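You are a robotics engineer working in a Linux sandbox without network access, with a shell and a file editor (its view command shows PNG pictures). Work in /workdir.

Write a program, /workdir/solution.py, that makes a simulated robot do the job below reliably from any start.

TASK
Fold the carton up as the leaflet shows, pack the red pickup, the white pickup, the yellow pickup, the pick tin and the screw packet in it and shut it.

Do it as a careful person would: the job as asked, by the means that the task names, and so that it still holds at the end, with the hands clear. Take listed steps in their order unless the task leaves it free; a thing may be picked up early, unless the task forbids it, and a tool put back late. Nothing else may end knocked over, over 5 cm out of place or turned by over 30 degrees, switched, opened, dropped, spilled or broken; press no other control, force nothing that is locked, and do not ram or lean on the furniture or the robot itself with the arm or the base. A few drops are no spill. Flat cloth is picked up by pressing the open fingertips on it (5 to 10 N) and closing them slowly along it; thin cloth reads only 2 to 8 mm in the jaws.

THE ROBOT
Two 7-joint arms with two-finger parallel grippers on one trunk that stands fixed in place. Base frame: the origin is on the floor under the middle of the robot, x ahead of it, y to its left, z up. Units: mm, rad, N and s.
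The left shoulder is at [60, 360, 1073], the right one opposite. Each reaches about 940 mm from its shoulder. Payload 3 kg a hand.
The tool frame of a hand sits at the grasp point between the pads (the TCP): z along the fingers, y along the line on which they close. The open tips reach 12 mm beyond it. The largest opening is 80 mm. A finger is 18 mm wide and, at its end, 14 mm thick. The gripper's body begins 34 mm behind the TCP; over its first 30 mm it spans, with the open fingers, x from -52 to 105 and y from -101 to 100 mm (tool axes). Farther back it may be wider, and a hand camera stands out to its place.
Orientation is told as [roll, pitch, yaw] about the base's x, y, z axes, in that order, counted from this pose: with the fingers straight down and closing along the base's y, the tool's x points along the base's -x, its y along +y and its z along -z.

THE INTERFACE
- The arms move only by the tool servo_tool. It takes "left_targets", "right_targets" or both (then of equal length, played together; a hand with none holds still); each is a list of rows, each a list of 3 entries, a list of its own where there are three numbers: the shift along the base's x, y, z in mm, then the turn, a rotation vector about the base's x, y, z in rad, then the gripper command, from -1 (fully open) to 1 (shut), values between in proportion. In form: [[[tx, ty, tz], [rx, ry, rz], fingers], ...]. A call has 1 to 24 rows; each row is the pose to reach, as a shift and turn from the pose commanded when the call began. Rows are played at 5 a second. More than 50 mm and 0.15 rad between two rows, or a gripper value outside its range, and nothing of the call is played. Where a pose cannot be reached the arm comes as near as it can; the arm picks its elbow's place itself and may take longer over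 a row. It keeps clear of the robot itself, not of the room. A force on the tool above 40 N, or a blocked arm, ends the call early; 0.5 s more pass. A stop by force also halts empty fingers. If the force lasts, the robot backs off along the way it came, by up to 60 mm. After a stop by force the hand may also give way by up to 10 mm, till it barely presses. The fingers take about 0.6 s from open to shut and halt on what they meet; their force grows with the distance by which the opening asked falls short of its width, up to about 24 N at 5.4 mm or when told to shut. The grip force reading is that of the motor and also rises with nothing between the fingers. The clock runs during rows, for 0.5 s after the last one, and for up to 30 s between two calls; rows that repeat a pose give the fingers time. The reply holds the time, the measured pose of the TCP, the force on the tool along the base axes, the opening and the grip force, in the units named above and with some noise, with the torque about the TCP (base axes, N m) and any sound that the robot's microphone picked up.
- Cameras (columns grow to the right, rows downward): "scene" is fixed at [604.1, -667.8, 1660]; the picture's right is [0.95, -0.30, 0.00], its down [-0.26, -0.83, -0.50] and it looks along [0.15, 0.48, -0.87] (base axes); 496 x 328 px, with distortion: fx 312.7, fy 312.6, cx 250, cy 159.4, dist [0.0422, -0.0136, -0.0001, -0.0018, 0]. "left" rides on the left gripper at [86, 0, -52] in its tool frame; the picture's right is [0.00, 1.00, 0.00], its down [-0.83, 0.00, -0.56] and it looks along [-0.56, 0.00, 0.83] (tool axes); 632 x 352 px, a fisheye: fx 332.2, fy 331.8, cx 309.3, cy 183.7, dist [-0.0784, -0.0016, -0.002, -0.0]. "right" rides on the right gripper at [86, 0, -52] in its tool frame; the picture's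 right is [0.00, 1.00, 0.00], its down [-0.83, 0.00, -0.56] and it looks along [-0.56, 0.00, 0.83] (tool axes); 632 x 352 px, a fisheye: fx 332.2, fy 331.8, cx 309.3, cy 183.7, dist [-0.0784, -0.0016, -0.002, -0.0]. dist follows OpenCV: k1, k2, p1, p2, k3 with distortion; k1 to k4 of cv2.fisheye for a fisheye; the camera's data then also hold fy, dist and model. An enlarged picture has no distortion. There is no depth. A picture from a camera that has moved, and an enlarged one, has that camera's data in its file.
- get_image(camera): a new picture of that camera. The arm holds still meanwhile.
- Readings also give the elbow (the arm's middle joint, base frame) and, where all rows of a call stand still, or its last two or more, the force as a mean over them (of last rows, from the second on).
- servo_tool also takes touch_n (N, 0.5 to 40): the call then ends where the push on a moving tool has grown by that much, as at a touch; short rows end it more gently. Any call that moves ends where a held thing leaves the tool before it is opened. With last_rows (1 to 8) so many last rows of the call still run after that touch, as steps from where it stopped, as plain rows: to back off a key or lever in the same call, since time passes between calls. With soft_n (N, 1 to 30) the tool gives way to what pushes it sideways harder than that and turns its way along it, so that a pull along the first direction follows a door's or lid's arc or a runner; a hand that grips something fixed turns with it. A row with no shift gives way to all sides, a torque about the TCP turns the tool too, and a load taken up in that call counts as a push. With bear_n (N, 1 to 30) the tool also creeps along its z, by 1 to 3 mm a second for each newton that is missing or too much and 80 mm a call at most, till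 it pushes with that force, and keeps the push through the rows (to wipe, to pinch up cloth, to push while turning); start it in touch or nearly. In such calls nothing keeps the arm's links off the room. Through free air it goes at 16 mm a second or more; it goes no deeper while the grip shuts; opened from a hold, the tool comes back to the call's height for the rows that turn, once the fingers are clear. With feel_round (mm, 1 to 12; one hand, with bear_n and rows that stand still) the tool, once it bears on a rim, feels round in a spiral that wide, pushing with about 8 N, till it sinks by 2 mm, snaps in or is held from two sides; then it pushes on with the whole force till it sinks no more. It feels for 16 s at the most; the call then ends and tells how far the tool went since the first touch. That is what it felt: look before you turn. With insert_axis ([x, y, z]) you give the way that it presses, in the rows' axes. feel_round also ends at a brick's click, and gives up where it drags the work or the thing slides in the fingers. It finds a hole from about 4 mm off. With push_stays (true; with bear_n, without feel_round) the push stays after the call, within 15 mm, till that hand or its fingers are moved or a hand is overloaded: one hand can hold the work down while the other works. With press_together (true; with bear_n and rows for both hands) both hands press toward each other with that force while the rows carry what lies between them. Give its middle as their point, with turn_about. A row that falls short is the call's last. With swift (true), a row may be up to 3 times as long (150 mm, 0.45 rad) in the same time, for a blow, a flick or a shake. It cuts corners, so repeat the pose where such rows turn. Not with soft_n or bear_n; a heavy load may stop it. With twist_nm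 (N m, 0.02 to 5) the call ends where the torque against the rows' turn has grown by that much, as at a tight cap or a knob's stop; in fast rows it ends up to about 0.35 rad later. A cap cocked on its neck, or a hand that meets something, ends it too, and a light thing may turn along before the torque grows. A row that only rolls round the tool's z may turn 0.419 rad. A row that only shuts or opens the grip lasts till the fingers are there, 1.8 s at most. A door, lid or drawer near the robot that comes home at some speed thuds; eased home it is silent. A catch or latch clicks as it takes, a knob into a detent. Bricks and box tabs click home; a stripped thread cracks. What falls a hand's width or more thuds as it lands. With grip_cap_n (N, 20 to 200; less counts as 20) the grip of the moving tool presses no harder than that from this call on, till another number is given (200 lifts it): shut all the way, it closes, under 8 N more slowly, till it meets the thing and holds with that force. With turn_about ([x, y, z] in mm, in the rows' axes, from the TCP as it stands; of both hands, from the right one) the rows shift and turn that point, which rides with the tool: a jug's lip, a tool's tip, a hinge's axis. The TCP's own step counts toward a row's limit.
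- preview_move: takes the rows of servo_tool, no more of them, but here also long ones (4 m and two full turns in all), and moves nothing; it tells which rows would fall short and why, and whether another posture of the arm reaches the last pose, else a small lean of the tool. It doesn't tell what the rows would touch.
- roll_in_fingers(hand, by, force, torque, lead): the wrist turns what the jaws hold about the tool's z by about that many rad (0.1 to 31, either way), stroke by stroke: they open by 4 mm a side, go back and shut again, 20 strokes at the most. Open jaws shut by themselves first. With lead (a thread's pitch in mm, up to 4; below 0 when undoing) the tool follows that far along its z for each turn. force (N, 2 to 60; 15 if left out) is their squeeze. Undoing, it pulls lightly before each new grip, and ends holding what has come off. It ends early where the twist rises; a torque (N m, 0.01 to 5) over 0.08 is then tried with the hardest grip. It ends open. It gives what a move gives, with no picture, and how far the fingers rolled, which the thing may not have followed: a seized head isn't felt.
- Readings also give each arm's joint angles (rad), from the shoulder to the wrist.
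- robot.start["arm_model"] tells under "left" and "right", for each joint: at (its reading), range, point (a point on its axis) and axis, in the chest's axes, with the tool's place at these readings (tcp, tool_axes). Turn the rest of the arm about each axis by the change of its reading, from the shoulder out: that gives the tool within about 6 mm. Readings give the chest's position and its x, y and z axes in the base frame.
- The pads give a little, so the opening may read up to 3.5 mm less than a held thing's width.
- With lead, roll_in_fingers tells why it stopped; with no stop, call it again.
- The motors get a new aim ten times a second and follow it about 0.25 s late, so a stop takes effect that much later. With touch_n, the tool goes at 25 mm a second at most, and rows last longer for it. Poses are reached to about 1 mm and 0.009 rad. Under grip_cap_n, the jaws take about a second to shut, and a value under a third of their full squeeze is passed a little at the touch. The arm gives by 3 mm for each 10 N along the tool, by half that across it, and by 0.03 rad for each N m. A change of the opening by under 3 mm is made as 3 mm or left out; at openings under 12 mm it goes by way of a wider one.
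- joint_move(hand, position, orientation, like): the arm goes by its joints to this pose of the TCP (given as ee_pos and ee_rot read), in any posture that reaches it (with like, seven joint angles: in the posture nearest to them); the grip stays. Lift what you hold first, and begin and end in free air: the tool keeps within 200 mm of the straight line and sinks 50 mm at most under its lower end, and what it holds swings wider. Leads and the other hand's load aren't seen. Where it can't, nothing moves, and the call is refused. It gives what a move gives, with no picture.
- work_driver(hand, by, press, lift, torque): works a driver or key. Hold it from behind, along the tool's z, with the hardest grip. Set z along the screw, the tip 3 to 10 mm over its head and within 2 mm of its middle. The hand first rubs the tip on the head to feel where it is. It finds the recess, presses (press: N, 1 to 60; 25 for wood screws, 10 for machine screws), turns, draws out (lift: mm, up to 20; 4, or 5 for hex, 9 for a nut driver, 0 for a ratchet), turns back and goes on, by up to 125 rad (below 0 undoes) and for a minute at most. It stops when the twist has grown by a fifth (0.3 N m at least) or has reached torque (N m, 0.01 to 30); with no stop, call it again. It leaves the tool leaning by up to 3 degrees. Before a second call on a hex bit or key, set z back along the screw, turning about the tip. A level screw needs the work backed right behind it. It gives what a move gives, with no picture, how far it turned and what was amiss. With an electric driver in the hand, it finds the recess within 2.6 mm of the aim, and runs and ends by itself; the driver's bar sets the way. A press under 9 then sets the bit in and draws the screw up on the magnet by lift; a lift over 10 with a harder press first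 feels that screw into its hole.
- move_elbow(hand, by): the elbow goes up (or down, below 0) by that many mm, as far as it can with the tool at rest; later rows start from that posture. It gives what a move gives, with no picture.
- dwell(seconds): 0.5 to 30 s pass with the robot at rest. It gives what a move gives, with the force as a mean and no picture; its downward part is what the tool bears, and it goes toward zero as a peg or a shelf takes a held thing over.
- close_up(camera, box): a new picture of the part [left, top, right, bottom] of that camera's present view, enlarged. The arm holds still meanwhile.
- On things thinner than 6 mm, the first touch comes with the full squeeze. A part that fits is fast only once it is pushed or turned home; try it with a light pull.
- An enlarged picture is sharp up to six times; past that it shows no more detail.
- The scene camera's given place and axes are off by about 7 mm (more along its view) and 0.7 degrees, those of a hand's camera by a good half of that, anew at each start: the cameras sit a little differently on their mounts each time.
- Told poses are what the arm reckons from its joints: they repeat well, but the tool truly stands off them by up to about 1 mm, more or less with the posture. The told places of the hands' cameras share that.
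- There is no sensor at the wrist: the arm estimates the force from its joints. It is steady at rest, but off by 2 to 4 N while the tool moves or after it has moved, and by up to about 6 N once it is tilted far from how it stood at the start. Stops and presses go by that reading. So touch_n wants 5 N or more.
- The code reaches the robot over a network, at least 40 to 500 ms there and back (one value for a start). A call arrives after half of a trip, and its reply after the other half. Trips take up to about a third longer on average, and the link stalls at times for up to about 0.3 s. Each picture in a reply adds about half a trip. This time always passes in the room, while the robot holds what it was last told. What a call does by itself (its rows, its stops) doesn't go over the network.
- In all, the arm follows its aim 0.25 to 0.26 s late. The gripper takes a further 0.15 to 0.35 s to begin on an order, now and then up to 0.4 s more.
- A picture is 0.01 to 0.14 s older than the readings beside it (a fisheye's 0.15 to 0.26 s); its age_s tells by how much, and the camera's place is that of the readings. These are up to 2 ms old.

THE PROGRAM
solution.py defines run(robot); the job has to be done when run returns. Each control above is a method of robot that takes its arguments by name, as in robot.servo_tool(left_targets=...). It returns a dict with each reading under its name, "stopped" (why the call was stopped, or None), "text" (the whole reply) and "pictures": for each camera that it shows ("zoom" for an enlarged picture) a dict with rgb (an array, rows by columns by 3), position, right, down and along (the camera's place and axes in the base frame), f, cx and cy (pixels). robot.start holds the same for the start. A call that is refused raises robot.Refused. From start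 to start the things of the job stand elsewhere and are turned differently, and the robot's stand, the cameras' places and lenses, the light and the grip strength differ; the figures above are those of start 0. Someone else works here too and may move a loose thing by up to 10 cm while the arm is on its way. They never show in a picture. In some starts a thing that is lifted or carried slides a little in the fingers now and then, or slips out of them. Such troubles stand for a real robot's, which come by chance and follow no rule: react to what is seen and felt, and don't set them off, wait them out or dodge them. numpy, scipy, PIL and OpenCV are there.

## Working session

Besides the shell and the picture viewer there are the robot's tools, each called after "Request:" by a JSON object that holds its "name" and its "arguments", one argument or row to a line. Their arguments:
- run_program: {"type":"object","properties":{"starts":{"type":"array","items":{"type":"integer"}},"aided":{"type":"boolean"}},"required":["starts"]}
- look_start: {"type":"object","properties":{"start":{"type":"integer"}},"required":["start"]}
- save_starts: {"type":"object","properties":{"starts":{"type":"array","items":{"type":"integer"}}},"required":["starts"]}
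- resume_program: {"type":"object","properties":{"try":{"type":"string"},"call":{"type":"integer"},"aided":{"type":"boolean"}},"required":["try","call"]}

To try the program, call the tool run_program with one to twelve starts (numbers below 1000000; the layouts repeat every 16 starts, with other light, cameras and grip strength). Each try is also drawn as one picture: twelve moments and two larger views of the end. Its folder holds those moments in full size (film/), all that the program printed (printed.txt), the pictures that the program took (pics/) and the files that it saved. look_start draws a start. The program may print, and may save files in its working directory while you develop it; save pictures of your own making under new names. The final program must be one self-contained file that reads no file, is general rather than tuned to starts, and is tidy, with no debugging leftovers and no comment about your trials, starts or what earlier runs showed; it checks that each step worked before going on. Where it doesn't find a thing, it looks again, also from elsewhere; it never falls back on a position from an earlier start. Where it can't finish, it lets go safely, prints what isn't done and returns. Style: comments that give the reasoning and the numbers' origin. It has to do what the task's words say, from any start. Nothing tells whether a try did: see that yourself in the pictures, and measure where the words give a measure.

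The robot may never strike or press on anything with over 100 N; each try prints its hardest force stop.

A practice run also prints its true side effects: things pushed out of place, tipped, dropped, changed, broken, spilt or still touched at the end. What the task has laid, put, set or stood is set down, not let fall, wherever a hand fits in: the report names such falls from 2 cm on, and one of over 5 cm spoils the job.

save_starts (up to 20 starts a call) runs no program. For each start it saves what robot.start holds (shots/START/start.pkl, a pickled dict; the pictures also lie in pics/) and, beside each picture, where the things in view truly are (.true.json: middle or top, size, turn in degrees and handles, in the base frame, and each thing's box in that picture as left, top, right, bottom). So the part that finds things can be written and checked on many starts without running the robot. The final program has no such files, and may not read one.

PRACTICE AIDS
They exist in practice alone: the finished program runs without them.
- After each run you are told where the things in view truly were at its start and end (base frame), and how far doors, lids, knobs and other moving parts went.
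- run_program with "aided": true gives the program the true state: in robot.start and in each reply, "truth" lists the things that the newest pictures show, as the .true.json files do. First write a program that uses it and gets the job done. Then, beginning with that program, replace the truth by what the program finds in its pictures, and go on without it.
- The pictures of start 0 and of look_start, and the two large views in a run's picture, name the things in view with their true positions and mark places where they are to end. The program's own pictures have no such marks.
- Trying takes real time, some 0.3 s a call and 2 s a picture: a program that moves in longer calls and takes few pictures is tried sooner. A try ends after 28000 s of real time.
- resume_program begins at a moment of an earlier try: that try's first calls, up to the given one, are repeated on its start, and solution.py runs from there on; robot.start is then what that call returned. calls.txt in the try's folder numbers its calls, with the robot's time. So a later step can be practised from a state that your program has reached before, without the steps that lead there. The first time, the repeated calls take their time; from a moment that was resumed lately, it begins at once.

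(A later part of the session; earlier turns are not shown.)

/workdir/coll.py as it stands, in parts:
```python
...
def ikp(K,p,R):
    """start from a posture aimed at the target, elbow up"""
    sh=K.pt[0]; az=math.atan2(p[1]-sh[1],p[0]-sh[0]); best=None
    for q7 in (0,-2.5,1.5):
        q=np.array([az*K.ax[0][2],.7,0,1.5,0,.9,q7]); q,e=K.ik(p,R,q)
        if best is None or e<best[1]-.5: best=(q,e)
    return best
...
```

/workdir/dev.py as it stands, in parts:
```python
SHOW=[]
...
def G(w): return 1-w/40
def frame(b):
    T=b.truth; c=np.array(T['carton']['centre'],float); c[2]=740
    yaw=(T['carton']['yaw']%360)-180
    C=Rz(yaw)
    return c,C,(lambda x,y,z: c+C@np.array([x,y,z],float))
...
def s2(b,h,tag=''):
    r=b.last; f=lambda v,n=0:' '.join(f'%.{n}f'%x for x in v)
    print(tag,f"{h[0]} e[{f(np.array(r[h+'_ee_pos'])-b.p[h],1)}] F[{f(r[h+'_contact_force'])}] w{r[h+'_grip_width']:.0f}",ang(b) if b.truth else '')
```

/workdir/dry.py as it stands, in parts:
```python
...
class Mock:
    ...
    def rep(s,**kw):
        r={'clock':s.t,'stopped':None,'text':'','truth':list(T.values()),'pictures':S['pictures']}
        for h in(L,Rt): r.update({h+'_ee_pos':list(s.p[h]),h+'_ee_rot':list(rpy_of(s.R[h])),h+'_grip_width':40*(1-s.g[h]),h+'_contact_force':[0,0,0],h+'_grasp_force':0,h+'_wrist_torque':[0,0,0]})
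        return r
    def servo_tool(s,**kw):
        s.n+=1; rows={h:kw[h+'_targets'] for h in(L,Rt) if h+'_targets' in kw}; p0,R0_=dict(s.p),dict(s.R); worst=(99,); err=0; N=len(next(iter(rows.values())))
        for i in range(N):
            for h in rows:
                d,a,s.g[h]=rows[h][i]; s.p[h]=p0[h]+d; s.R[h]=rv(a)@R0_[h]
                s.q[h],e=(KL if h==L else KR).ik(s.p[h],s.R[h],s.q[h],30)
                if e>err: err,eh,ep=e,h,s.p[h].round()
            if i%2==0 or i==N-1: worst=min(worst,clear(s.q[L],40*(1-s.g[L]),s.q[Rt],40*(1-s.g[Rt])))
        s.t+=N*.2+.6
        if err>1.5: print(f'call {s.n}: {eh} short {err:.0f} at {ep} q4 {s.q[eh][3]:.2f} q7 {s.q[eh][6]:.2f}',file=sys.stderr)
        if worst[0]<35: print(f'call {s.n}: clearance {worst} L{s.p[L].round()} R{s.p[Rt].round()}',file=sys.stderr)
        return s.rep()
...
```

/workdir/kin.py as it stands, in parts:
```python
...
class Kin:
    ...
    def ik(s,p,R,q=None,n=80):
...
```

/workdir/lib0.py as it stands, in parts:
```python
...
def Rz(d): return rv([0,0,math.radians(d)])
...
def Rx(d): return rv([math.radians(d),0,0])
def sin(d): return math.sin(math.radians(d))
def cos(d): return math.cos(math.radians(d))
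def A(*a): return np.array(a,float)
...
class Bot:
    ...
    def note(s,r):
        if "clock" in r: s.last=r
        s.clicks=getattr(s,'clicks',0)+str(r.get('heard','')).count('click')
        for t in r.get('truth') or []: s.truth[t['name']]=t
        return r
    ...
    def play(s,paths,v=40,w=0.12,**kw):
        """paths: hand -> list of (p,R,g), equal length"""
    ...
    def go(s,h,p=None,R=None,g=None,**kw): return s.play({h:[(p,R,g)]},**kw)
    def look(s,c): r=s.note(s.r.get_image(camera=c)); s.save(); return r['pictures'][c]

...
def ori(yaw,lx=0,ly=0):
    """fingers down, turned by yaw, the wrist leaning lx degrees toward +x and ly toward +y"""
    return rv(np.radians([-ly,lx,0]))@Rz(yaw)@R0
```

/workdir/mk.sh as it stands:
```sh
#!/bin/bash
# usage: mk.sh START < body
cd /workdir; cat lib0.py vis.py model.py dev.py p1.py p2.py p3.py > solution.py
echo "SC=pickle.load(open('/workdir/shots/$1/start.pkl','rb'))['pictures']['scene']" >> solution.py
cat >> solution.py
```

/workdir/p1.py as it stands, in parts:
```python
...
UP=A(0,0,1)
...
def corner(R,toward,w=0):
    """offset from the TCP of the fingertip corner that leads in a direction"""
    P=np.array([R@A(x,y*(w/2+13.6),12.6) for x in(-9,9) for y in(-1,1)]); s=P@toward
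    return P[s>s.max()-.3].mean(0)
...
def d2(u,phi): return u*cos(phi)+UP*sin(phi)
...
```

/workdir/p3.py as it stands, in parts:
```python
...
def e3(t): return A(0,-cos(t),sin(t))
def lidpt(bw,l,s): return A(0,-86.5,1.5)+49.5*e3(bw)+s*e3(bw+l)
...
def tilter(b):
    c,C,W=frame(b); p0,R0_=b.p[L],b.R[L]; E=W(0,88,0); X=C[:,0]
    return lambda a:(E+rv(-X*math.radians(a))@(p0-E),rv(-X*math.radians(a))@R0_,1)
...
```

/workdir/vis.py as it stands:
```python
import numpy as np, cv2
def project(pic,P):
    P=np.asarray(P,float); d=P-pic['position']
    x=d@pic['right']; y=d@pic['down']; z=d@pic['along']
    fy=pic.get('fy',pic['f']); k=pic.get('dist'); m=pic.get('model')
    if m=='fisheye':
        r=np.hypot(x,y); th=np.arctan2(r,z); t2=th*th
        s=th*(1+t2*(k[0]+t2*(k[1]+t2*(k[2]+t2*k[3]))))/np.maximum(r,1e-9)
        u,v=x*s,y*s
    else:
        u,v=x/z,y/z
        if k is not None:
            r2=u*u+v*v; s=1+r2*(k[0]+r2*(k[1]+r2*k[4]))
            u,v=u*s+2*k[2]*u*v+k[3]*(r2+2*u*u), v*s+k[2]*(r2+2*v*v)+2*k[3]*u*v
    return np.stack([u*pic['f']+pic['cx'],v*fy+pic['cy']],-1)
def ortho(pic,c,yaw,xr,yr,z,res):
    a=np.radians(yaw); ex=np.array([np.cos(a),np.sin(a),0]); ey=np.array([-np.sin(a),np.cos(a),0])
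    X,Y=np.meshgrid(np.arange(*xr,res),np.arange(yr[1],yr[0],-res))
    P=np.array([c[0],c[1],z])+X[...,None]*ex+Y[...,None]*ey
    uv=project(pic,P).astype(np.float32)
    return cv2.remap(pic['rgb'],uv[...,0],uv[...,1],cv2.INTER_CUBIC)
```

```bash
cd /workdir; ./pr.sh 45; cat runs/045_start15/calls.txt | tail -60; ls runs/045_start15 runs/045_start15/film runs/045_start15/pics | head -80; cat mont.py; cat pr.sh; tail -40 solution.py
```

```text
state from 044_start15
(35, 8) BW32 r e[-1.1 0.3 -1.1] F[1 -1 -1] w0 L=14 LF=95 | 640 -197 744 y-180 t2
(55, 8) BW52 r e[0.0 0.3 -0.4] F[-0 -0 0] w0 L=13 LF=95 | 640 -197 744 y-180 t2
(75, 10) BW74 r e[-0.8 -0.2 -0.3] F[1 -3 1] w0 L=12 LF=95 | 640 -197 743 y-180 t1
(88, 14) BW91 r e[-1.3 0.7 0.3] F[0 -2 3] w0 L=11 LF=95 | 640 -197 742 y-180 t1
(90, 28) BW91 r e[-0.5 0.3 -0.9] F[0 -3 3] w0 L=27 LF=95 | 639 -197 743 y-180 t1
rest BW41 r e[-0.8 1.0 -0.4] F[-0 0 3] w0 L=10 LF=95 | 639 -197 742 y180 t0
clamp l e[2.6 -2.0 13.5] F[-4 4 22] w9 L=10 LF=95 | 641 -199 742 y180 t1
grip r e[-0.8 0.4 0.8] F[-0 -1 3] w2 L=10 LF=95 | 641 -200 741 y180 t0
130 BW62 r e[2.1 -4.5 5.3] F[6 -7 11] w10 LLW=79 L=-21 LF=95 | 634 -202 741 y176 t0
rest BW39 r e[-0.6 1.9 -0.4] F[-1 2 -0] w20 LLW=44 LF=95 | 637 -201 742 y178 t0
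pre BW63 r e[-0.3 0.6 -0.3] F[0 -1 -0] w52 LLW=45 L=2 LF=95 | 639 -201 743 y178 t1
90 r e[0.8 0.6 -0.1] F[4 0 1] w41 LLW=53 L=4 LF=95 | 638 -201 742 y178 t1
120 r e[1.5 0.4 1.0] F[5 -1 2] w30 LLW=59 L=5 LF=95 | 631 -204 742 y174 t0
158 r e[1.8 -0.4 2.9] F[6 -2 5] w14 LLW=63 L=9 LF=95 | 625 -203 741 y170 t0
rest BW40 r e[-0.2 1.5 0.4] F[-1 1 -0] w44 LLW=44 LF=95 | 627 -201 742 y171 t0
grip r e[-0.7 0.1 0.1] F[0 1 2] w2 LLW=44 LF=95 | 630 -200 742 y172 t0
130 BW33 r e[-1.5 -1.4 1.4] F[-4 -3 5] w6 LLW=44 L=3 LF=116 RLW=85 | 633 -199 741 y174 t0
rest BW33 r e[-1.1 0.4 0.5] F[-2 1 0] w20 LLW=44 L=3 LF=95 RLW=47 | 634 -199 741 y174 t0
pre BW56 r e[-0.9 -0.3 -0.2] F[-1 -1 0] w52 LLW=44 L=2 LF=95 RLW=47 | 635 -199 742 y175 t0
90 r e[-0.8 -0.2 0.2] F[-3 0 -0] w41 LLW=44 L=3 LF=95 RLW=65 | 638 -200 742 y177 t0
120 r e[-1.0 -0.0 0.2] F[-4 -1 1] w29 LLW=44 L=4 LF=95 RLW=76 | 641 -200 742 y179 t0
158 r e[-0.8 -0.0 1.2] F[-4 -1 4] w14 LLW=44 L=6 LF=95 RLW=92 | 642 -199 741 y-180 t0
rest BW50 r e[-0.6 0.5 0.4] F[-1 0 0] w44 LLW=44 L=6 LF=95 RLW=51 | 643 -199 742 y-179 t0
163 351.3 s servo_tool
164 352.4 s servo_tool
165 354.5 s servo_tool
166 355.6 s servo_tool
167 358.7 s servo_tool
168 360.4 s servo_tool
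169 362.9 s servo_tool
170 364.2 s servo_tool
171 366.1 s servo_tool
172 368.3 s servo_tool
173 369.9 s servo_tool
174 371.5 s servo_tool
175 375.2 s dwell
176 375.5 s get_image
177 379.3 s servo_tool
178 380.4 s servo_tool
179 381.7 s servo_tool
180 383.0 s servo_tool
181 384.3 s servo_tool
182 385.4 s servo_tool
183 388.5 s servo_tool
184 389.8 s servo_tool
185 393.4 s servo_tool
186 394.9 s servo_tool
187 396.4 s servo_tool
188 401.9 s servo_tool
189 403.2 s servo_tool
190 405.8 s dwell
191 409.1 s servo_tool
192 410.9 s servo_tool
193 412.8 s servo_tool
194 415.3 s servo_tool
195 416.6 s servo_tool
196 418.7 s servo_tool
197 420.4 s servo_tool
198 421.9 s servo_tool
199 423.5 s servo_tool
200 427.2 s dwell
201 430.7 s servo_tool
202 431.8 s servo_tool
203 432.0 s get_image
204 434.3 s servo_tool
205 436.6 s servo_tool
206 438.3 s servo_tool
207 443.9 s servo_tool
208 445.5 s servo_tool
209 448.2 s dwell
210 451.5 s servo_tool
211 452.8 s servo_tool
212 453.9 s servo_tool
213 456.2 s servo_tool
214 457.6 s servo_tool
215 459.8 s servo_tool
216 461.6 s servo_tool
217 463.1 s servo_tool
218 464.8 s servo_tool
219 468.5 s dwell
220 472.0 s servo_tool
221 473.1 s servo_tool
222 473.4 s get_image
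runs/045_start15:
calls.txt
film
film.png
pics
printed.txt
solution.py
state.pkl

runs/045_start15/film:
00_306s.png
01_325s.png
02_346s.png
03_364s.png
04_375s.png
05_396s.png
06_396s.png
07_419s.png
08_432s.png
09_456s.png
10_473s.png
11_474s.png

runs/045_start15/pics:
225_scene.json
225_scene.png
254_scene.json
254_scene.png
274_scene.json
274_scene.png
import sys,glob,numpy as np,cv2
from PIL import Image
def mont(files,cols=3,out='v/a.png',scale=1):
    ims=[np.array(Image.open(f).convert('RGB')) for f in files]
    H=max(i.shape[0] for i in ims); W=max(i.shape[1] for i in ims)
    o=[]
    for f,i in zip(files,ims):
        z=np.zeros((H,W,3),np.uint8); z[:i.shape[0],:i.shape[1]]=i; cv2.putText(z,f.split('/')[-1][:-4],(4,14),0,.5,(255,0,0),1); o.append(z)
    cols=min(cols,len(o))
    while len(o)%cols: o.append(o[0]*0)
    m=np.vstack([np.hstack(o[i:i+cols]) for i in range(0,len(o),cols)])
    if scale!=1: m=cv2.resize(m,None,fx=scale,fy=scale,interpolation=cv2.INTER_AREA)
    Image.fromarray(m).save(out)
if __name__=='__main__':
    run=sys.argv[1] if len(sys.argv)>1 and sys.argv[1]!='-' else sorted(glob.glob('runs/*'))[-1]
    if not run.startswith('runs'): run=glob.glob(f'runs/{int(run):03d}_*')[0]
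    pat=sys.argv[2] if len(sys.argv)>2 else '*'
    fs=[f for f in sorted(glob.glob(f'{run}/pics/{pat}.png')) if '/000_' not in f]
    if len(sys.argv)>3: fs=eval('fs['+sys.argv[3]+']')
    print(run,len(fs)); mont(fs,cols=int(sys.argv[4]) if len(sys.argv)>4 else (2 if len(fs)<5 else 3),scale=float(sys.argv[5]) if len(sys.argv)>5 else (1 if len(fs)<5 else .8))
#!/bin/bash
cut -c1-${2:-170} $(ls -d /workdir/runs/* | tail -1)/printed.txt | head -${1:-100}
    b.play({L:[tilt(a) for a in(5,10,15,20)]},w=.04); b.go(Rt,*at(-266,85),v=20); s2(b,Rt,'under')
    b.play({L:[tilt(0)],Rt:[at(-252,100)]},v=8,w=.04); s2(b,Rt,f'flat BW{bw(b)}')
def back_up(b):
    c,C,W=frame(b); R=C@ori(90,0,-45); o=R@A(-9,0,12.6)
    at=lambda q:(W(*q+20*EX)-o,R,1)
    for k in((35,8),(55,8),(75,10),(88,14),(90,28)):
        b.go(Rt,*at(lidpt(*k,145)-1.5*e3(sum(k)+90)),v=12); s2(b,Rt,f'{k} BW{bw(b)}')
    b.note(b.r.dwell(seconds=3)); b.look('scene')
    b.play({Rt:[at(lidpt(*k,145)) for k in((85,10),(65,5),(45,3),(28,3))]},v=20); s2(b,Rt,f'rest BW{bw(b)}')
    b.go(Rt,b.p[Rt]-R[:,2]*50); b.go(Rt,b.p[Rt]+UP*110)
def press(b,F=26):
    c,C,W=frame(b); p=W(-10,83.5,7.9+12.6)
    b.go(L,g=G(20)); b.go(L,p+UP*8,C@ori(0),v=5); b.go(L,g=G(13)); b.go(L,p-UP*F*.6,v=2); b.go(L,g=1); s2(b,L,'clamp')
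def lid_frame(b):
    c,C,W=frame(b); a=bw(b); l=b.truth['carton lid']['now']; t=a+l
    return C,t,C@e3(t),C@e3(t+90),(lambda x,s:W(*(lidpt(a,l,s)+x*EX)))
def wing(b,sg):
    C,t,e,n,P=lid_frame(b); u=sg*C[:,0]; H=P(sg*82,131); h=Rt
    def at(a,r=33): return H+(u*cos(a)+n*sin(a))*r+e*12.6,C@ori(90-sg*(90-a),0,t-90)
    p,R=at(0); b.go(h,p+e*70,R,G(60)); b.go(h,p,v=20); b.go(h,g=1); s2(b,h,'grip')
    b.play({h:[at(a) for a in np.linspace(0,130,14)]},w=.1); b.note(b.r.dwell(seconds=2)); s2(b,h,f'130 BW{bw(b)}')
    b.play({h:[at(a) for a in np.linspace(130,72,7)]},w=.1); b.go(h,g=G(20)); b.go(h,b.p[h]+e*60); s2(b,h,f'rest BW{bw(b)}')
def wing2(b,sg,F=158):
    c,C,W=frame(b); u=sg*C[:,0]; h=Rt; a0=bw(b); t0=a0+b.truth['carton lid']['now']
    def at(a,t,back=0):
        r=np.interp(a,[70,120],[35,30])
        PA=r*A(cos(a),sin(a))+(1.5+back)*A(sin(a),-cos(a)); PB=A(min(-20,PA[0]),-1.5)
        d=PA-PB; w=np.linalg.norm(d); al=math.degrees(math.atan2(*d))
        M=(PA+PB)/2+9*A(cos(al),-sin(al)); a1=a0+(t-t0)*.6
        return W(*(lidpt(a1,t-a1,143)+sg*82*EX))+u*M[0]+C@e3(t+90)*M[1],C@ori(90+sg*(90-al),0,t-90),G(w)
    p,R,g=at(60,t0-8,4); b.go(h,p-R[:,2]*50,R,g); b.go(h,p,v=20); t=t0+25
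    b.go(h,*at(60,t,4),v=15); s2(b,h,f'pre BW{bw(b)}')
    for k in((60,90),(90,120),(120,F)): b.play({h:[at(a,t) for a in np.linspace(*k,5)[1:]]},v=5); s2(b,h,f'{k[1]}')
    b.note(b.r.dwell(seconds=3))
    b.play({h:[at(130,t),at(110,t),at(85,t,3),at(85,t0,3)]},v=12); b.go(h,b.p[h]-b.R[h][:,2]*50); s2(b,h,f'rest BW{bw(b)}')
SC=pickle.load(open('/workdir/shots/15/start.pkl','rb'))['pictures']['scene']
def run(robot):
    b=Bot(robot); SHOW[:]=['RLW','LLW','LF','L']
    back_up(b); press(b)
    for sg in(1,-1): wing(b,sg); wing2(b,sg); b.look('scene')
```

View /workdir/start0/pics/000_scene.png

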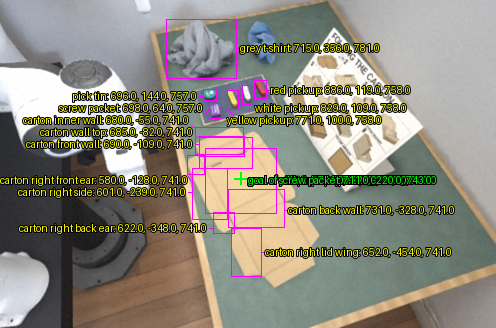

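View /workdir/runs/045_start15/film.png

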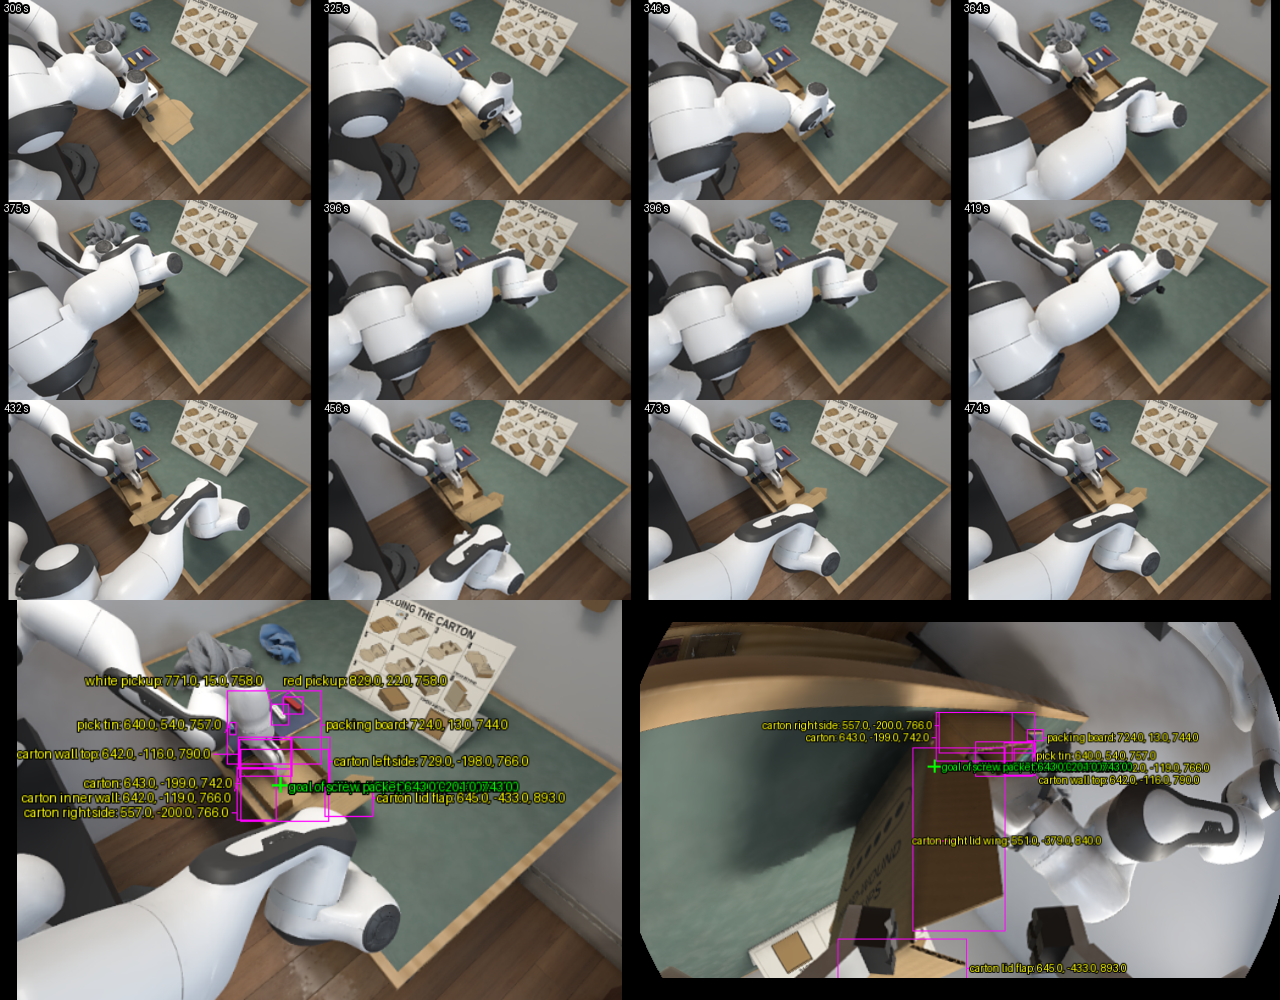

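```bash
cd /workdir
cat coll.py | head -60; cat kin.py | head -70; grep -n "146\|147" runs/042_start15/calls.txt; tail -12 runs/042_start15/printed.txt | cut -c1-170
```

```text
from kin import *
def grid(xs,ys,zs,r): return [(x,y,z,r) for x in xs for y in ys for z in zs]
def hand_spheres(w):
    S=grid((-7,7),np.linspace(-88,88,12),(-46,-64,-82,-100),12)
    for s in(-1,1): S+=[(0,s*(w/2+7),4,10),(0,s*(w/2+14),-12,10),(0,s*(w/2+17),-27,11)]
    S+=[(93,0,-63,19),(70,0,-75,9),(50,0,-83,9)]+grid((-41,),(-7,7),(-53,-71),13)+[(0,0,-125,44),(0,68,-130,26),(0,-75,-118,12),(0,0,-160,46),(0,0,-210,50),(0,0,-245,50)]
    return np.array(S,float)
def spheres(K,q,w):
    x,R,P,Ax=K.fk(q); S=hand_spheres(w); out=[np.c_[x+S[:,:3]@R.T,S[:,3]]]
    wr,el,sh=P[4],P[3],P[0]; a5=Ax[4]*np.sign(Ax[4]@(wr-el)); a6=Ax[5]
    ex=[np.r_[wr,56],np.r_[wr+a6*60,50]]
    for t in np.linspace(0,1,8): ex.append(np.r_[wr-a5*(40+260*t)+a6*(70*max(0,1-t*1.4)),42+20*min(1,t*1.4)])
    for t in np.linspace(0,1,6): ex.append(np.r_[el+(sh-el)*t,75])
    return np.vstack(out+[np.array(ex)])
def clear(ql,wl,qr,wr):
    a=spheres(KL,ql,wl); b=spheres(KR,qr,wr)
    D=np.linalg.norm(a[:,None,:3]-b[None,:,:3],axis=2)-a[:,None,3]-b[None,:,3]
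    i,j=np.unravel_index(D.argmin(),D.shape); nh=len(hand_spheres(0))
    nm=lambda i:'body' if i<96 else 'finger' if i<102 else 'cam' if i<105 else 'box' if i<109 else 'wrist' if i<nh+2 else 'arm'
    return round(D.min()),nm(i),nm(j)
def ikp(K,p,R):
    """start from a posture aimed at the target, elbow up"""
    sh=K.pt[0]; az=math.atan2(p[1]-sh[1],p[0]-sh[0]); best=None
    for q7 in (0,-2.5,1.5):
        q=np.array([az*K.ax[0][2],.7,0,1.5,0,.9,q7]); q,e=K.ik(p,R,q)
        if best is None or e<best[1]-.5: best=(q,e)
    return best
def check(pl,Rl,wl,pr,Rr,wr,tag=''):
    ql,el=ikp(KL,pl,Rl); qr,er=ikp(KR,pr,Rr)
    print(tag,'errL %.0f errR %.0f'%(el,er),'q4 %.2f %.2f q7 %.2f %.2f'%(ql[3],qr[3],ql[6],qr[6]),clear(ql,wl,qr,wr))
import pickle, numpy as np, math
from lib0 import *
class Kin:
    def __init__(s,m,chest=(0,0,1073)):
        s.q0=np.array(m['at']); s.rng=np.array(m['range']); s.pt=np.array(m['point'])+chest; a=np.array(m['axis']); s.ax=a/np.linalg.norm(a,axis=1)[:,None]
        s.tcp=np.array(m['tcp'])+chest; s.Rt=np.array(m['tool_axes']).T
        s.K=[np.array([[0,-a[2],a[1]],[a[2],0,-a[0]],[-a[1],a[0],0]]) for a in s.ax]
    def fk(s,q):
        R=np.eye(3); t=np.zeros(3); P=[];A=[]
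        for i in range(7):
            P.append(R@s.pt[i]+t); A.append(R@s.ax[i]); d=q[i]-s.q0[i]
            Q=np.eye(3)+math.sin(d)*s.K[i]+(1-math.cos(d))*s.K[i]@s.K[i]
            t=t+R@(s.pt[i]-Q@s.pt[i]); R=R@Q
        return R@s.tcp+t,R@s.Rt,np.array(P),np.array(A)
    def ik(s,p,R,q=None,n=80):
        q=s.q0.copy() if q is None else np.array(q,float)
        for _ in range(n):
            x,Q,P,A=s.fk(q); E=R@Q.T
            e=np.r_[p-x,300*Rot.from_matrix(E).as_rotvec()]
            if np.linalg.norm(e)<.3: break
            J=np.vstack([np.cross(A,x-P).T,300*A.T])
            dq=J.T@np.linalg.solve(J@J.T+100*np.eye(6),e); dq*=min(1,.3/np.abs(dq).max())
            q=np.clip(q+dq,s.rng[:,0]+.02,s.rng[:,1]-.02)
        return q,np.linalg.norm(e)
d=pickle.load(open('/workdir/shots/0/start.pkl','rb'))
KL=Kin(d['arm_model']['left']); KR=Kin(d['arm_model']['right'])
if __name__=='__main__':
    for tilt in (0,15,30,45,60):
        out=[]
        for az in (-45,):
          dv=np.array([math.cos(math.radians(az)),math.sin(math.radians(az)),0])
          R=Rz(az)@Ry(-tilt)@R0
          best=0;q=None
          for r in range(700,1000,10):
            q,e=KL.ik(np.array([60,360,755.])+r*dv,R,q)
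            if e<1: best=r; qq=q
          print(tilt,best,qq.round(2))
69:69 146.3 s servo_tool
146:146 307.6 s servo_tool
147:147 310.7 s servo_tool
tilt l e[0.8 0.1 0.2] F[2 1 0] w9  | 640 -192 770 y-180 t19
[('carton lid', array([   2., -201.,   96.]))]
grip r e[-0.9 0.7 -0.5] F[-0 0 2] w3 L=-4 LF=15 | 640 -191 769 y-180 t18
flat r e[-0.5 -4.0 1.5] F[-0 -7 3] w2 L=26 LF=2 | 641 -193 741 y-180 t0
(50, 8, 2) BW17 r e[-0.4 -0.0 -0.3] F[-0 -1 0] w2 L=50 LF=-4 | 640 -197 743 y-180 t1
(84, 8, 0) BW46 r e[-0.4 -1.0 -0.4] F[-1 -2 -1] w2 L=56 LF=-7 | 640 -197 744 y-180 t2
(40, 3, 30) BW8 r e[-0.8 -0.2 0.2] F[-2 1 3] w2 L=44 LF=19 | 640 -197 742 y-180 t0
(15, 2, 90) BW0 r e[-0.7 0.5 -0.2] F[-0 -0 0] w2 L=18 LF=88 | 640 -197 742 y-180 t0
(12, 2, 120) BW1 r e[-0.4 1.5 0.7] F[-2 3 -3] w2 L=13 LF=114 | 639 -199 742 y-180 t0
(15, 2, 70) BW0 r e[-0.9 -0.2 0.1] F[-1 -2 -1] w2 L=17 LF=72 | 640 -196 742 y-180 t0
(58, 6, 62) BW28 r e[-1.1 -0.2 -0.4] F[1 -0 -5] w2 L=41 LF=58 | 640 -197 744 y-180 t1
rest r e[-0.9 0.7 -0.3] F[-2 1 -3] w80 L=23 LF=58 | 640 -197 742 y-180 t0
```

```bash
cd /workdir; cat >> p3.py <<'E'
def slide(b,to,yaw=0):
    """left hand (pinching) moves the tray"""
    c,C,W=frame(b); q=C.T@(b.p[L]-c); Q=C.T@b.R[L]
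    b.go(L,A(*to,740)+Rz(yaw)@q,Rz(yaw)@Q,v=15,w=.05); s2(b,L,'slid')
def twist(b,sg,c,C,T,sag=6,be=25,F=110):
    h=Rt; Q=C@Rx(-T); E=c+C@A(0,88,0); e=Q@e3(-sag); n=Q@e3(90-sag); u=sg*C[:,0]
    H=E+Q@(lidpt(-sag,0,0)+A(sg*82,-88,0))
    def at(a):
        d=u*cos(a)+n*sin(a); z=-(e*cos(be)+d*sin(be)); x=-(d*cos(be)-e*sin(be))
        return H+e*135+d*33,np.array([x,np.cross(z,x),z]).T
    p,R=at(0); b.go(h,p-R[:,2]*50+UP*30,R,G(70)); b.go(h,p,v=20); b.go(h,g=1); s2(b,h,'grip')
    for k in((0,60),(60,90),(90,F)): b.play({h:[at(a) for a in np.linspace(*k,5)[1:]]},w=.1); s2(b,h,f'{k[1]}')
    b.note(b.r.dwell(seconds=2)); b.look('scene')
    b.play({h:[at(a) for a in np.linspace(F,58,5)]},w=.1); b.go(h,g=G(30)); b.go(h,b.p[h]-b.R[h][:,2]*60); s2(b,h,f'rest')
def crush(b,h,H,u,Lf,R,f0,f1,F=8,hold=3):
    """flat fingertip on the panel's edge, along its arc"""
    def at(a,pre):
        top=H+UP*1.5+Lf*d2(u,a)+UP*1.5*abs(cos(a))
        return top-d2(u,min(a,125))*pre-corner(R,-UP)*UP-R[:,2]*12.6*A(1,1,0)
    b.go(h,at(f0,0)+UP*60,R,1); b.go(h,at(f0,-6),v=20); b.go(h,at(f0,F*.4),v=2); s2(b,h,'on')
    for k in((f0,90),(90,120),(120,140)): b.play({h:[at(a,F*.6) for a in np.linspace(*k,5)[1:]]},v=4); s2(b,h,f'{k[1]}')
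    b.play({h:[at(a,3) for a in np.linspace(140,f1,4)[1:]]},v=4)
    b.note(b.r.dwell(seconds=hold)); s2(b,h,'dw')
    b.play({h:[at(a,0) for a in np.linspace(f1,125,4)[1:]]+[at(125,0)+UP*15]},v=6); b.go(h,b.p[h]+UP*50); s2(b,h,'rest')
E
./mk.sh 15 <<'E'
def run(robot):
    b=Bot(robot); SHOW[:]=['RLW','LLW','LF','L']
    b.go(Rt,A(600,-450,950),ori(45,0,-40))
    slide(b,(620,-205),-12)
    c,C,W=frame(b); tilt=tilter(b)
    b.play({L:[tilt(a) for a in(6,12,18,25)]},w=.04)
    for sg in(1,-1): twist(b,sg,c,C,25); b.go(Rt,A(560,-520,980))
    b.play({L:[tilt(a) for a in(18,12,6,0)]},w=.04)
    slide(b,(650,-197),0)
    for sg in(1,-1):
        b.go(Rt,A(650,-420,900),ori(90,0,-5)); b.look(Rt)
        c,C,W=frame(b); a=b.truth['carton %s lid wing'%('left' if sg>0 else 'right')]['now']
        crush(b,Rt,W(sg*82,-205,0),sg*C[:,0],40,C@ori(90),a,160)
    b.look('scene')
E
python3 dry.py 42 146 | head
```

```text
call 4: right short 81 at [ 775. -484.  920.] q4 0.37 q7 -0.30
call 5: right short 72 at [ 770. -473.  909.] q4 0.37 q7 -0.33
call 6: right short 49 at [ 754. -441.  875.] q4 0.37 q7 -0.33
call 7: right short 315 at [ 738. -432.  902.] q4 0.12 q7 -1.36
call 8: right short 394 at [ 725. -430.  906.] q4 0.12 q7 -1.53
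call 9: right short 392 at [ 718. -430.  906.] q4 0.12 q7 -1.60
call 12: right short 358 at [ 710. -431.  904.] q4 0.12 q7 -1.15
call 13: right short 173 at [ 738. -432.  902.] q4 0.12 q7 -1.15
call 14: right short 183 at [ 745. -454.  921.] q4 0.13 q7 -1.36
call 15: right short 287 at [ 560. -520.  980.] q4 0.12 q7 -0.71
call 16: right short 523 at [ 503. -484.  920.] q4 0.12 q7 -2.05
call 17: right short 536 at [ 524. -441.  875.] q4 0.12 q7 -2.05
call 18: right short 536 at [ 524. -441.  875.] q4 0.12 q7 -2.05
call 19: right short 537 at [ 524. -440.  878.] q4 0.12 q7 -1.28
call 20: right short 453 at [ 542. -431.  903.] q4 0.12 q7 -0.95
call 21: right short 378 at [ 560. -430.  906.] q4 0.12 q7 -0.75
call 24: right short 457 at [ 540. -432.  902.] q4 0.12 q7 -1.30
call 25: right short 458 at [ 540. -432.  902.] q4 0.12 q7 -1.29
call 26: right short 451 at [ 533. -454.  921.] q4 0.12 q7 -1.34
call 27: right short 425 at [ 543. -498.  960.] q4 0.12 q7 -1.47
call 30: right short 518 at [ 650. -420.  900.] q4 0.12 q7 -1.01
call 32: right short 513 at [ 678. -416.  879.] q4 0.12 q7 -1.19
call 33: right short 441 at [ 762. -402.  801.] q4 0.12 q7 -1.35
call 34: right short 350 at [ 765. -402.  756.] q4 0.12 q7 -1.45
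Traceback (most recent call last):
  File "/workdir/dry.py", line 41, in <module>
    with contextlib.redirect_stdout(io.StringIO()): runpy.run_path('/workdir/solution.py')['run'](m)
                                                    ~~~~~~~~~~~~~~~~~~~~~~~~~~~~~~~~~~~~~~~~~~~~~^^^
  File "/workdir/solution.py", line 427, in run
    crush(b,Rt,W(sg*82,-205,0),sg*C[:,0],40,C@ori(90),a,160)
    ~~~~~^^^^^^^^^^^^^^^^^^^^^^^^^^^^^^^^^^^^^^^^^^^^^^^^^^^
  File "/workdir/solution.py", line 410, in crush
    for k in((f0,90),(90,120),(120,140)): b.play({h:[at(a,F*.6) for a in np.linspace(*k,5)[1:]]},v=4); s2(b,h,f'{k[1]}')
                                          ~~~~~~^^^^^^^^^^^^^^^^^^^^^^^^^^^^^^^^^^^^^^^^^^^^^^^^^^^^^
  File "/workdir/solution.py", line 48, in play
    d={h:nx[h][0]-cur[h][0] for h in paths}; a={h:vr(nx[h][1]@cur[h][1].T) for h in paths}
                                                     ~~~~~~~~^~~~~~~~~~~~
ValueError: matmul: Input operand 0 does not have enough dimensions (has 0, gufunc core with signature (n?,k),(k,m?)->(n?,m?) requires 1)
```

```bash
cd /workdir; sed -i 's/\[at(a,F\*.6) for a/[(at(a,F*.6),) for a/; s/\[at(a,3) for a in np.linspace(140/[(at(a,3),) for a in np.linspace(140/; s/\[at(a,0) for a in np.linspace(f1,125,4)\[1:\]\]+\[at(125,0)+UP\*15\]/[(at(a,0),) for a in np.linspace(f1,125,4)[1:]]+[(at(125,0)+UP*15,)]/' p3.py
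cat > t1.py <<'E'
from coll import *
exec(open('p1.py').read()); exec(open('p3.py').read())
def poses(sg,c,C,T,be,cam=1,sag=6):
    Q=C@Rx(-T); E=c+C@A(0,88,0); e=Q@e3(-sag); n=Q@e3(90-sag); u=sg*C[:,0]
    H=E+Q@(lidpt(-sag,0,0)+A(sg*82,-88,0))
    def at(a,back=0):
        d=u*cos(a)+n*sin(a); z=-(e*cos(be)+d*sin(be)); x=-cam*(d*cos(be)-e*sin(be))
        return H+e*135+d*33-z*back,np.array([x,np.cross(z,x),z]).T
    return [at(0,40)]+[at(a) for a in (0,30,60,90,110)]
for X,Y,yaw,T,be in((620,-205,-12,25,25),(600,-205,-25,25,25),(600,-205,-35,25,25),(600,-205,-25,45,25),(600,-205,-25,25,10),(640,-215,-45,25,25),(600,-100,-25,25,25),(600,-100,0,25,25)):
  for sg in(1,-1):
    out=[]; q=None
    P=poses(sg,A(X,Y,740),Rz(yaw),T,be)
    q,_=ikp(KR,*P[-2])
    for p,R in P[::-1]:
        q,e=KR.ik(p,R,q,150); out.append('%3.0f(%.1f,%.1f,%.1f,%.1f)'%(e,*q[3:]))
    print(X,Y,yaw,T,be,sg,' '.join(out))
print(KR.rng)
E
python3 t1.py
```

```text
620 -205 -12 25 25 1   0(2.1,0.6,0.7,-2.5)   0(2.0,0.5,0.9,-2.1)   0(1.7,0.4,1.2,-1.5)   0(1.4,0.4,1.5,-1.0)   0(1.2,0.5,1.8,-0.6)   0(0.9,0.5,1.9,-0.5)
620 -205 -12 25 25 -1   0(2.4,0.7,1.1,-2.0)   0(2.5,0.9,1.0,-2.4)   0(2.6,1.3,0.9,-3.2)  85(2.7,1.5,1.0,-3.6)   0(2.8,-0.0,0.3,-3.6)   0(2.8,-0.0,0.4,-3.6)
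600 -205 -25 25 25 1   0(2.4,1.0,0.6,-2.7)   0(2.3,0.8,0.7,-2.2)   0(2.1,0.6,1.0,-1.6)   0(1.9,0.6,1.2,-1.1)   0(1.8,0.7,1.4,-0.7)   0(1.7,0.6,1.5,-0.7)
600 -205 -25 25 25 -1   0(2.7,1.1,1.0,-2.1)   0(2.8,1.3,1.0,-2.5)   0(2.9,1.6,0.9,-3.2)  33(3.0,2.2,1.7,-3.6) 118(3.0,2.8,2.2,-3.6) 130(3.0,2.8,2.4,-3.6)
600 -205 -35 25 25 1   0(2.6,1.5,0.6,-2.9)   0(2.5,1.1,0.7,-2.3)   0(2.3,0.8,0.9,-1.6)   0(2.2,0.7,1.1,-1.2)   0(2.1,0.8,1.3,-0.8)   0(2.0,0.7,1.3,-0.7)
600 -205 -35 25 25 -1   0(2.9,1.4,1.0,-2.1)   0(3.0,1.6,0.9,-2.4)  35(3.0,2.0,0.8,-3.1) 145(3.0,2.4,1.1,-3.6) 253(3.0,2.8,0.1,-1.5) 256(3.0,2.8,-0.0,-1.4)
600 -205 -25 45 25 1   0(2.4,0.7,0.6,-2.1)   0(2.2,0.6,0.8,-1.7)   0(2.0,0.5,1.1,-1.2)   0(1.9,0.6,1.3,-0.8)   0(1.8,0.7,1.4,-0.4)   0(1.7,0.7,1.5,-0.4)
600 -205 -25 45 25 -1   0(2.6,0.7,0.9,-1.4)   0(2.7,0.7,0.8,-1.6)   0(2.9,0.9,0.4,-2.2)   0(3.0,1.4,0.1,-3.1)  68(3.0,2.2,1.4,-3.6) 112(3.0,1.9,1.3,-3.6)
600 -205 -25 25 10 1   0(2.4,0.8,0.6,-2.6)   0(2.3,0.8,0.8,-2.3)   0(2.2,0.8,0.9,-1.7)   0(2.1,0.8,1.0,-1.2)   0(2.0,0.8,1.1,-0.8)   0(2.0,0.8,1.2,-0.8)
600 -205 -25 25 10 -1   0(2.7,1.2,1.1,-2.3)   0(2.8,1.4,1.2,-2.7)   0(2.8,1.5,1.2,-3.3)  88(2.9,1.5,1.2,-3.6) 277(2.9,1.5,1.1,-3.6) 265(2.9,1.4,1.2,-3.6)
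640 -215 -45 25 25 1   0(2.6,1.6,0.2,-3.0)   0(2.6,1.2,0.4,-2.3)   0(2.4,0.9,0.7,-1.6)   0(2.3,0.8,0.9,-1.2)   0(2.2,0.9,1.1,-0.8)   0(2.2,0.8,1.2,-0.8)
640 -215 -45 25 25 -1   0(2.9,1.6,0.9,-2.0)   0(3.0,1.9,0.8,-2.4)   6(3.0,2.3,0.7,-3.0)  76(3.0,2.8,0.9,-3.6) 259(3.0,2.8,1.0,-3.6) 143(3.0,2.8,0.2,-1.7)
600 -100 -25 25 25 1   0(2.5,1.2,0.3,-2.7)   0(2.4,1.0,0.5,-2.2)   0(2.3,0.8,0.8,-1.6)   0(2.1,0.7,1.1,-1.1)   0(2.0,0.8,1.2,-0.7)   0(1.9,0.7,1.3,-0.7)
600 -100 -25 25 25 -1   0(2.8,1.4,0.9,-2.1)   0(2.8,1.6,0.9,-2.4)   0(3.0,2.0,0.8,-3.1)  52(3.0,2.5,1.2,-3.6) 159(3.0,2.8,1.6,-3.6) 279(3.0,2.8,0.1,-1.4)
600 -100 0 25 25 1   0(2.0,0.5,0.7,-2.4)   0(1.9,0.4,0.9,-2.0)   0(1.6,0.4,1.3,-1.5)   0(1.2,0.4,1.6,-1.0)   0(0.9,0.5,1.8,-0.5)   4(0.5,0.0,2.0,-0.3)
600 -100 0 25 25 -1   0(2.3,0.7,1.1,-1.9)   0(2.4,0.8,0.9,-2.4)   0(2.6,1.2,0.9,-3.1)   0(2.7,0.9,0.4,-3.6)   0(2.7,0.0,0.3,-3.6)   0(2.7,0.0,0.4,-3.6)
[[-2.86234  2.86234]
 [-1.72788  1.72788]
 [-2.86234  2.86234]
 [ 0.10472  3.03687]
 [-2.86234  2.86234]
 [-0.57596  3.12414]
 [-3.64774  2.07694]]
```

```bash
cd /workdir; sed -i 's/^for X,Y,yaw,T,be in.*/for X,Y,yaw,T,be in((620,-205,-12,25,25),(620,-205,-12,25,15),(600,-205,-10,25,25),(580,-200,0,25,25),(620,-100,-12,25,25),(620,-50,-12,25,25)):/; s/P=poses(sg,A(X,Y,740),Rz(yaw),T,be)/P=poses(sg,A(X,Y,740),Rz(yaw),T,be,sg)/' t1.py; python3 t1.py
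```

```text
620 -205 -12 25 25 1   0(2.1,0.6,0.7,-2.5)   0(2.0,0.5,0.9,-2.1)   0(1.7,0.4,1.2,-1.5)   0(1.4,0.4,1.5,-1.0)   0(1.2,0.5,1.8,-0.6)   0(0.9,0.5,1.9,-0.5)
620 -205 -12 25 25 -1   0(2.4,0.9,1.2,1.1)   0(2.5,1.0,1.0,0.7)   0(2.6,1.3,0.9,-0.0)   0(2.7,1.5,1.0,-0.8)   0(2.7,1.6,1.3,-1.4)   0(2.7,1.5,1.3,-1.4)
620 -205 -12 25 15 1   0(2.1,0.5,0.8,-2.5)   0(1.9,0.5,1.0,-2.1)   0(1.7,0.5,1.2,-1.6)   0(1.5,0.5,1.4,-1.1)   0(1.4,0.6,1.5,-0.6)   0(1.3,0.6,1.6,-0.6)
620 -205 -12 25 15 -1   0(2.4,1.0,1.3,0.9)   0(2.4,1.1,1.2,0.6)   0(2.6,1.2,1.1,-0.1)   0(2.6,1.3,1.2,-0.7)   0(2.6,1.4,1.3,-1.3)   0(2.6,1.3,1.4,-1.3)
600 -205 -10 25 25 1   0(2.1,0.6,0.7,-2.5)   0(2.0,0.5,0.9,-2.1)   0(1.7,0.4,1.2,-1.5)   0(1.4,0.4,1.5,-1.1)   0(1.2,0.5,1.8,-0.6)   0(1.0,0.5,1.9,-0.5)
600 -205 -10 25 25 -1   0(2.4,0.8,1.2,1.0)   0(2.5,0.9,1.0,0.6)   0(2.6,1.2,1.0,-0.0)   0(2.7,1.4,1.1,-0.8)   0(2.7,1.5,1.3,-1.4)   0(2.7,1.4,1.3,-1.4)
580 -200 0 25 25 1   0(2.0,0.5,0.9,-2.5)   0(1.8,0.4,1.1,-2.1)   0(1.5,0.3,1.4,-1.6)   0(1.1,0.4,1.7,-1.1)   0(0.7,0.5,2.1,-0.5)  22(0.7,0.0,2.0,-0.4)
580 -200 0 25 25 -1   0(2.2,0.7,1.3,1.0)   0(2.4,0.8,1.2,0.6)   0(2.5,1.0,1.1,-0.1)   0(2.6,1.2,1.2,-0.7)   0(2.5,1.3,1.4,-1.4)   0(2.5,1.2,1.4,-1.4)
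620 -100 -12 25 25 1   0(2.2,0.7,0.5,-2.4)   0(2.1,0.6,0.7,-2.0)   0(1.8,0.5,1.1,-1.5)   0(1.6,0.5,1.3,-1.0)   0(1.4,0.6,1.5,-0.6)   0(1.3,0.6,1.6,-0.6)
620 -100 -12 25 25 -1   0(2.5,1.0,1.0,1.1)   0(2.6,1.2,0.9,0.7)   0(2.7,1.5,0.8,-0.0)   0(2.8,1.8,0.9,-0.8)   0(2.8,1.9,1.2,-1.5)   0(2.8,1.8,1.2,-1.5)
620 -50 -12 25 25 1   0(2.3,0.7,0.4,-2.4)   0(2.1,0.6,0.6,-2.0)   0(1.9,0.5,1.0,-1.5)   0(1.7,0.6,1.3,-1.0)   0(1.5,0.7,1.5,-0.6)   0(1.4,0.6,1.5,-0.6)
620 -50 -12 25 25 -1   0(2.5,1.1,1.0,1.1)   0(2.6,1.3,0.8,0.7)   0(2.7,1.7,0.7,-0.0)   0(2.8,2.0,0.9,-0.8)   0(2.8,2.1,1.2,-1.5)   0(2.9,1.9,1.2,-1.5)
[[-2.86234  2.86234]
 [-1.72788  1.72788]
 [-2.86234  2.86234]
 [ 0.10472  3.03687]
 [-2.86234  2.86234]
 [-0.57596  3.12414]
 [-3.64774  2.07694]]
```

```bash
cd /workdir; python3 - <<'E'
s=open('dry.py').read()
s=s.replace("                if e>err:","                if e>1.5:\n                    q2,e2=ikp(KL if h==L else KR,s.p[h],s.R[h])\n                    if e2<e: s.q[h],e=q2,e2; print(f'call {s.n}: reseed {h}',file=sys.stderr) if e2<1.5 else 0\n                if e>err:")
open('dry.py','w').write(s)
s=open('p3.py').read()
s=s.replace("x=-(d*cos(be)-e*sin(be))","x=-sg*(d*cos(be)-e*sin(be))")
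open('p3.py','w').write(s)
E
./mk.sh 15 <<'E'
def run(robot):
    b=Bot(robot); SHOW[:]=['RLW','LLW','LF','L']
    b.go(Rt,A(600,-450,950),ori(45,0,-40))
    slide(b,(615,-205),-15)
    c,C,W=frame(b); tilt=tilter(b)
    b.play({L:[tilt(a) for a in(6,12,18,25)]},w=.04)
    for sg in(-1,1): twist(b,sg,c,C,25); b.go(Rt,A(560,-520,980))
    b.play({L:[tilt(a) for a in(18,12,6,0)]},w=.04)
    slide(b,(650,-197),0)
    for sg in(1,-1):
        b.go(Rt,A(650,-420,900),ori(90,0,-5)); b.look(Rt)
        c,C,W=frame(b); a=b.truth['carton %s lid wing'%('left' if sg>0 else 'right')]['now']
        crush(b,Rt,W(sg*82,-205,0),sg*C[:,0],40,C@ori(90),a,160)
    b.look('scene')
E
python3 dry.py 42 146 | head
```

```text
dry ok 54 calls 84 scall 16: right short 77 at [ 775. -484.  920.] q4 0.26 q7 -0.29
call 17: right short 69 at [ 770. -473.  909.] q4 0.45 q7 -0.33
call 18: right short 47 at [ 754. -441.  875.] q4 0.45 q7 -0.33
call 19: right short 43 at [ 754. -440.  878.] q4 1.17 q7 -1.31
```

```bash
cd /workdir; python3 - <<'E'
s=open('dry.py').read()
s=s.replace("'truth':list(T.values())","'truth':list(T.values()) if s.n==0 else []")
open('dry.py','w').write(s)
s=open('p3.py').read()
s=s.replace("    b.go(L,A(*to,740)+Rz(yaw)@q","    b.truth['carton']={**b.truth['carton'],'centre':[*to,741],'yaw':yaw+180}\n    b.go(L,A(*to,740)+Rz(yaw)@q")
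open('p3.py','w').write(s)
E
sed -n '/^def run/,$p' solution.py > /tmp/body; ./mk.sh 15 < /tmp/body; python3 dry.py 42 146 | head
```

```text
dry ok 54 calls 85 s
```

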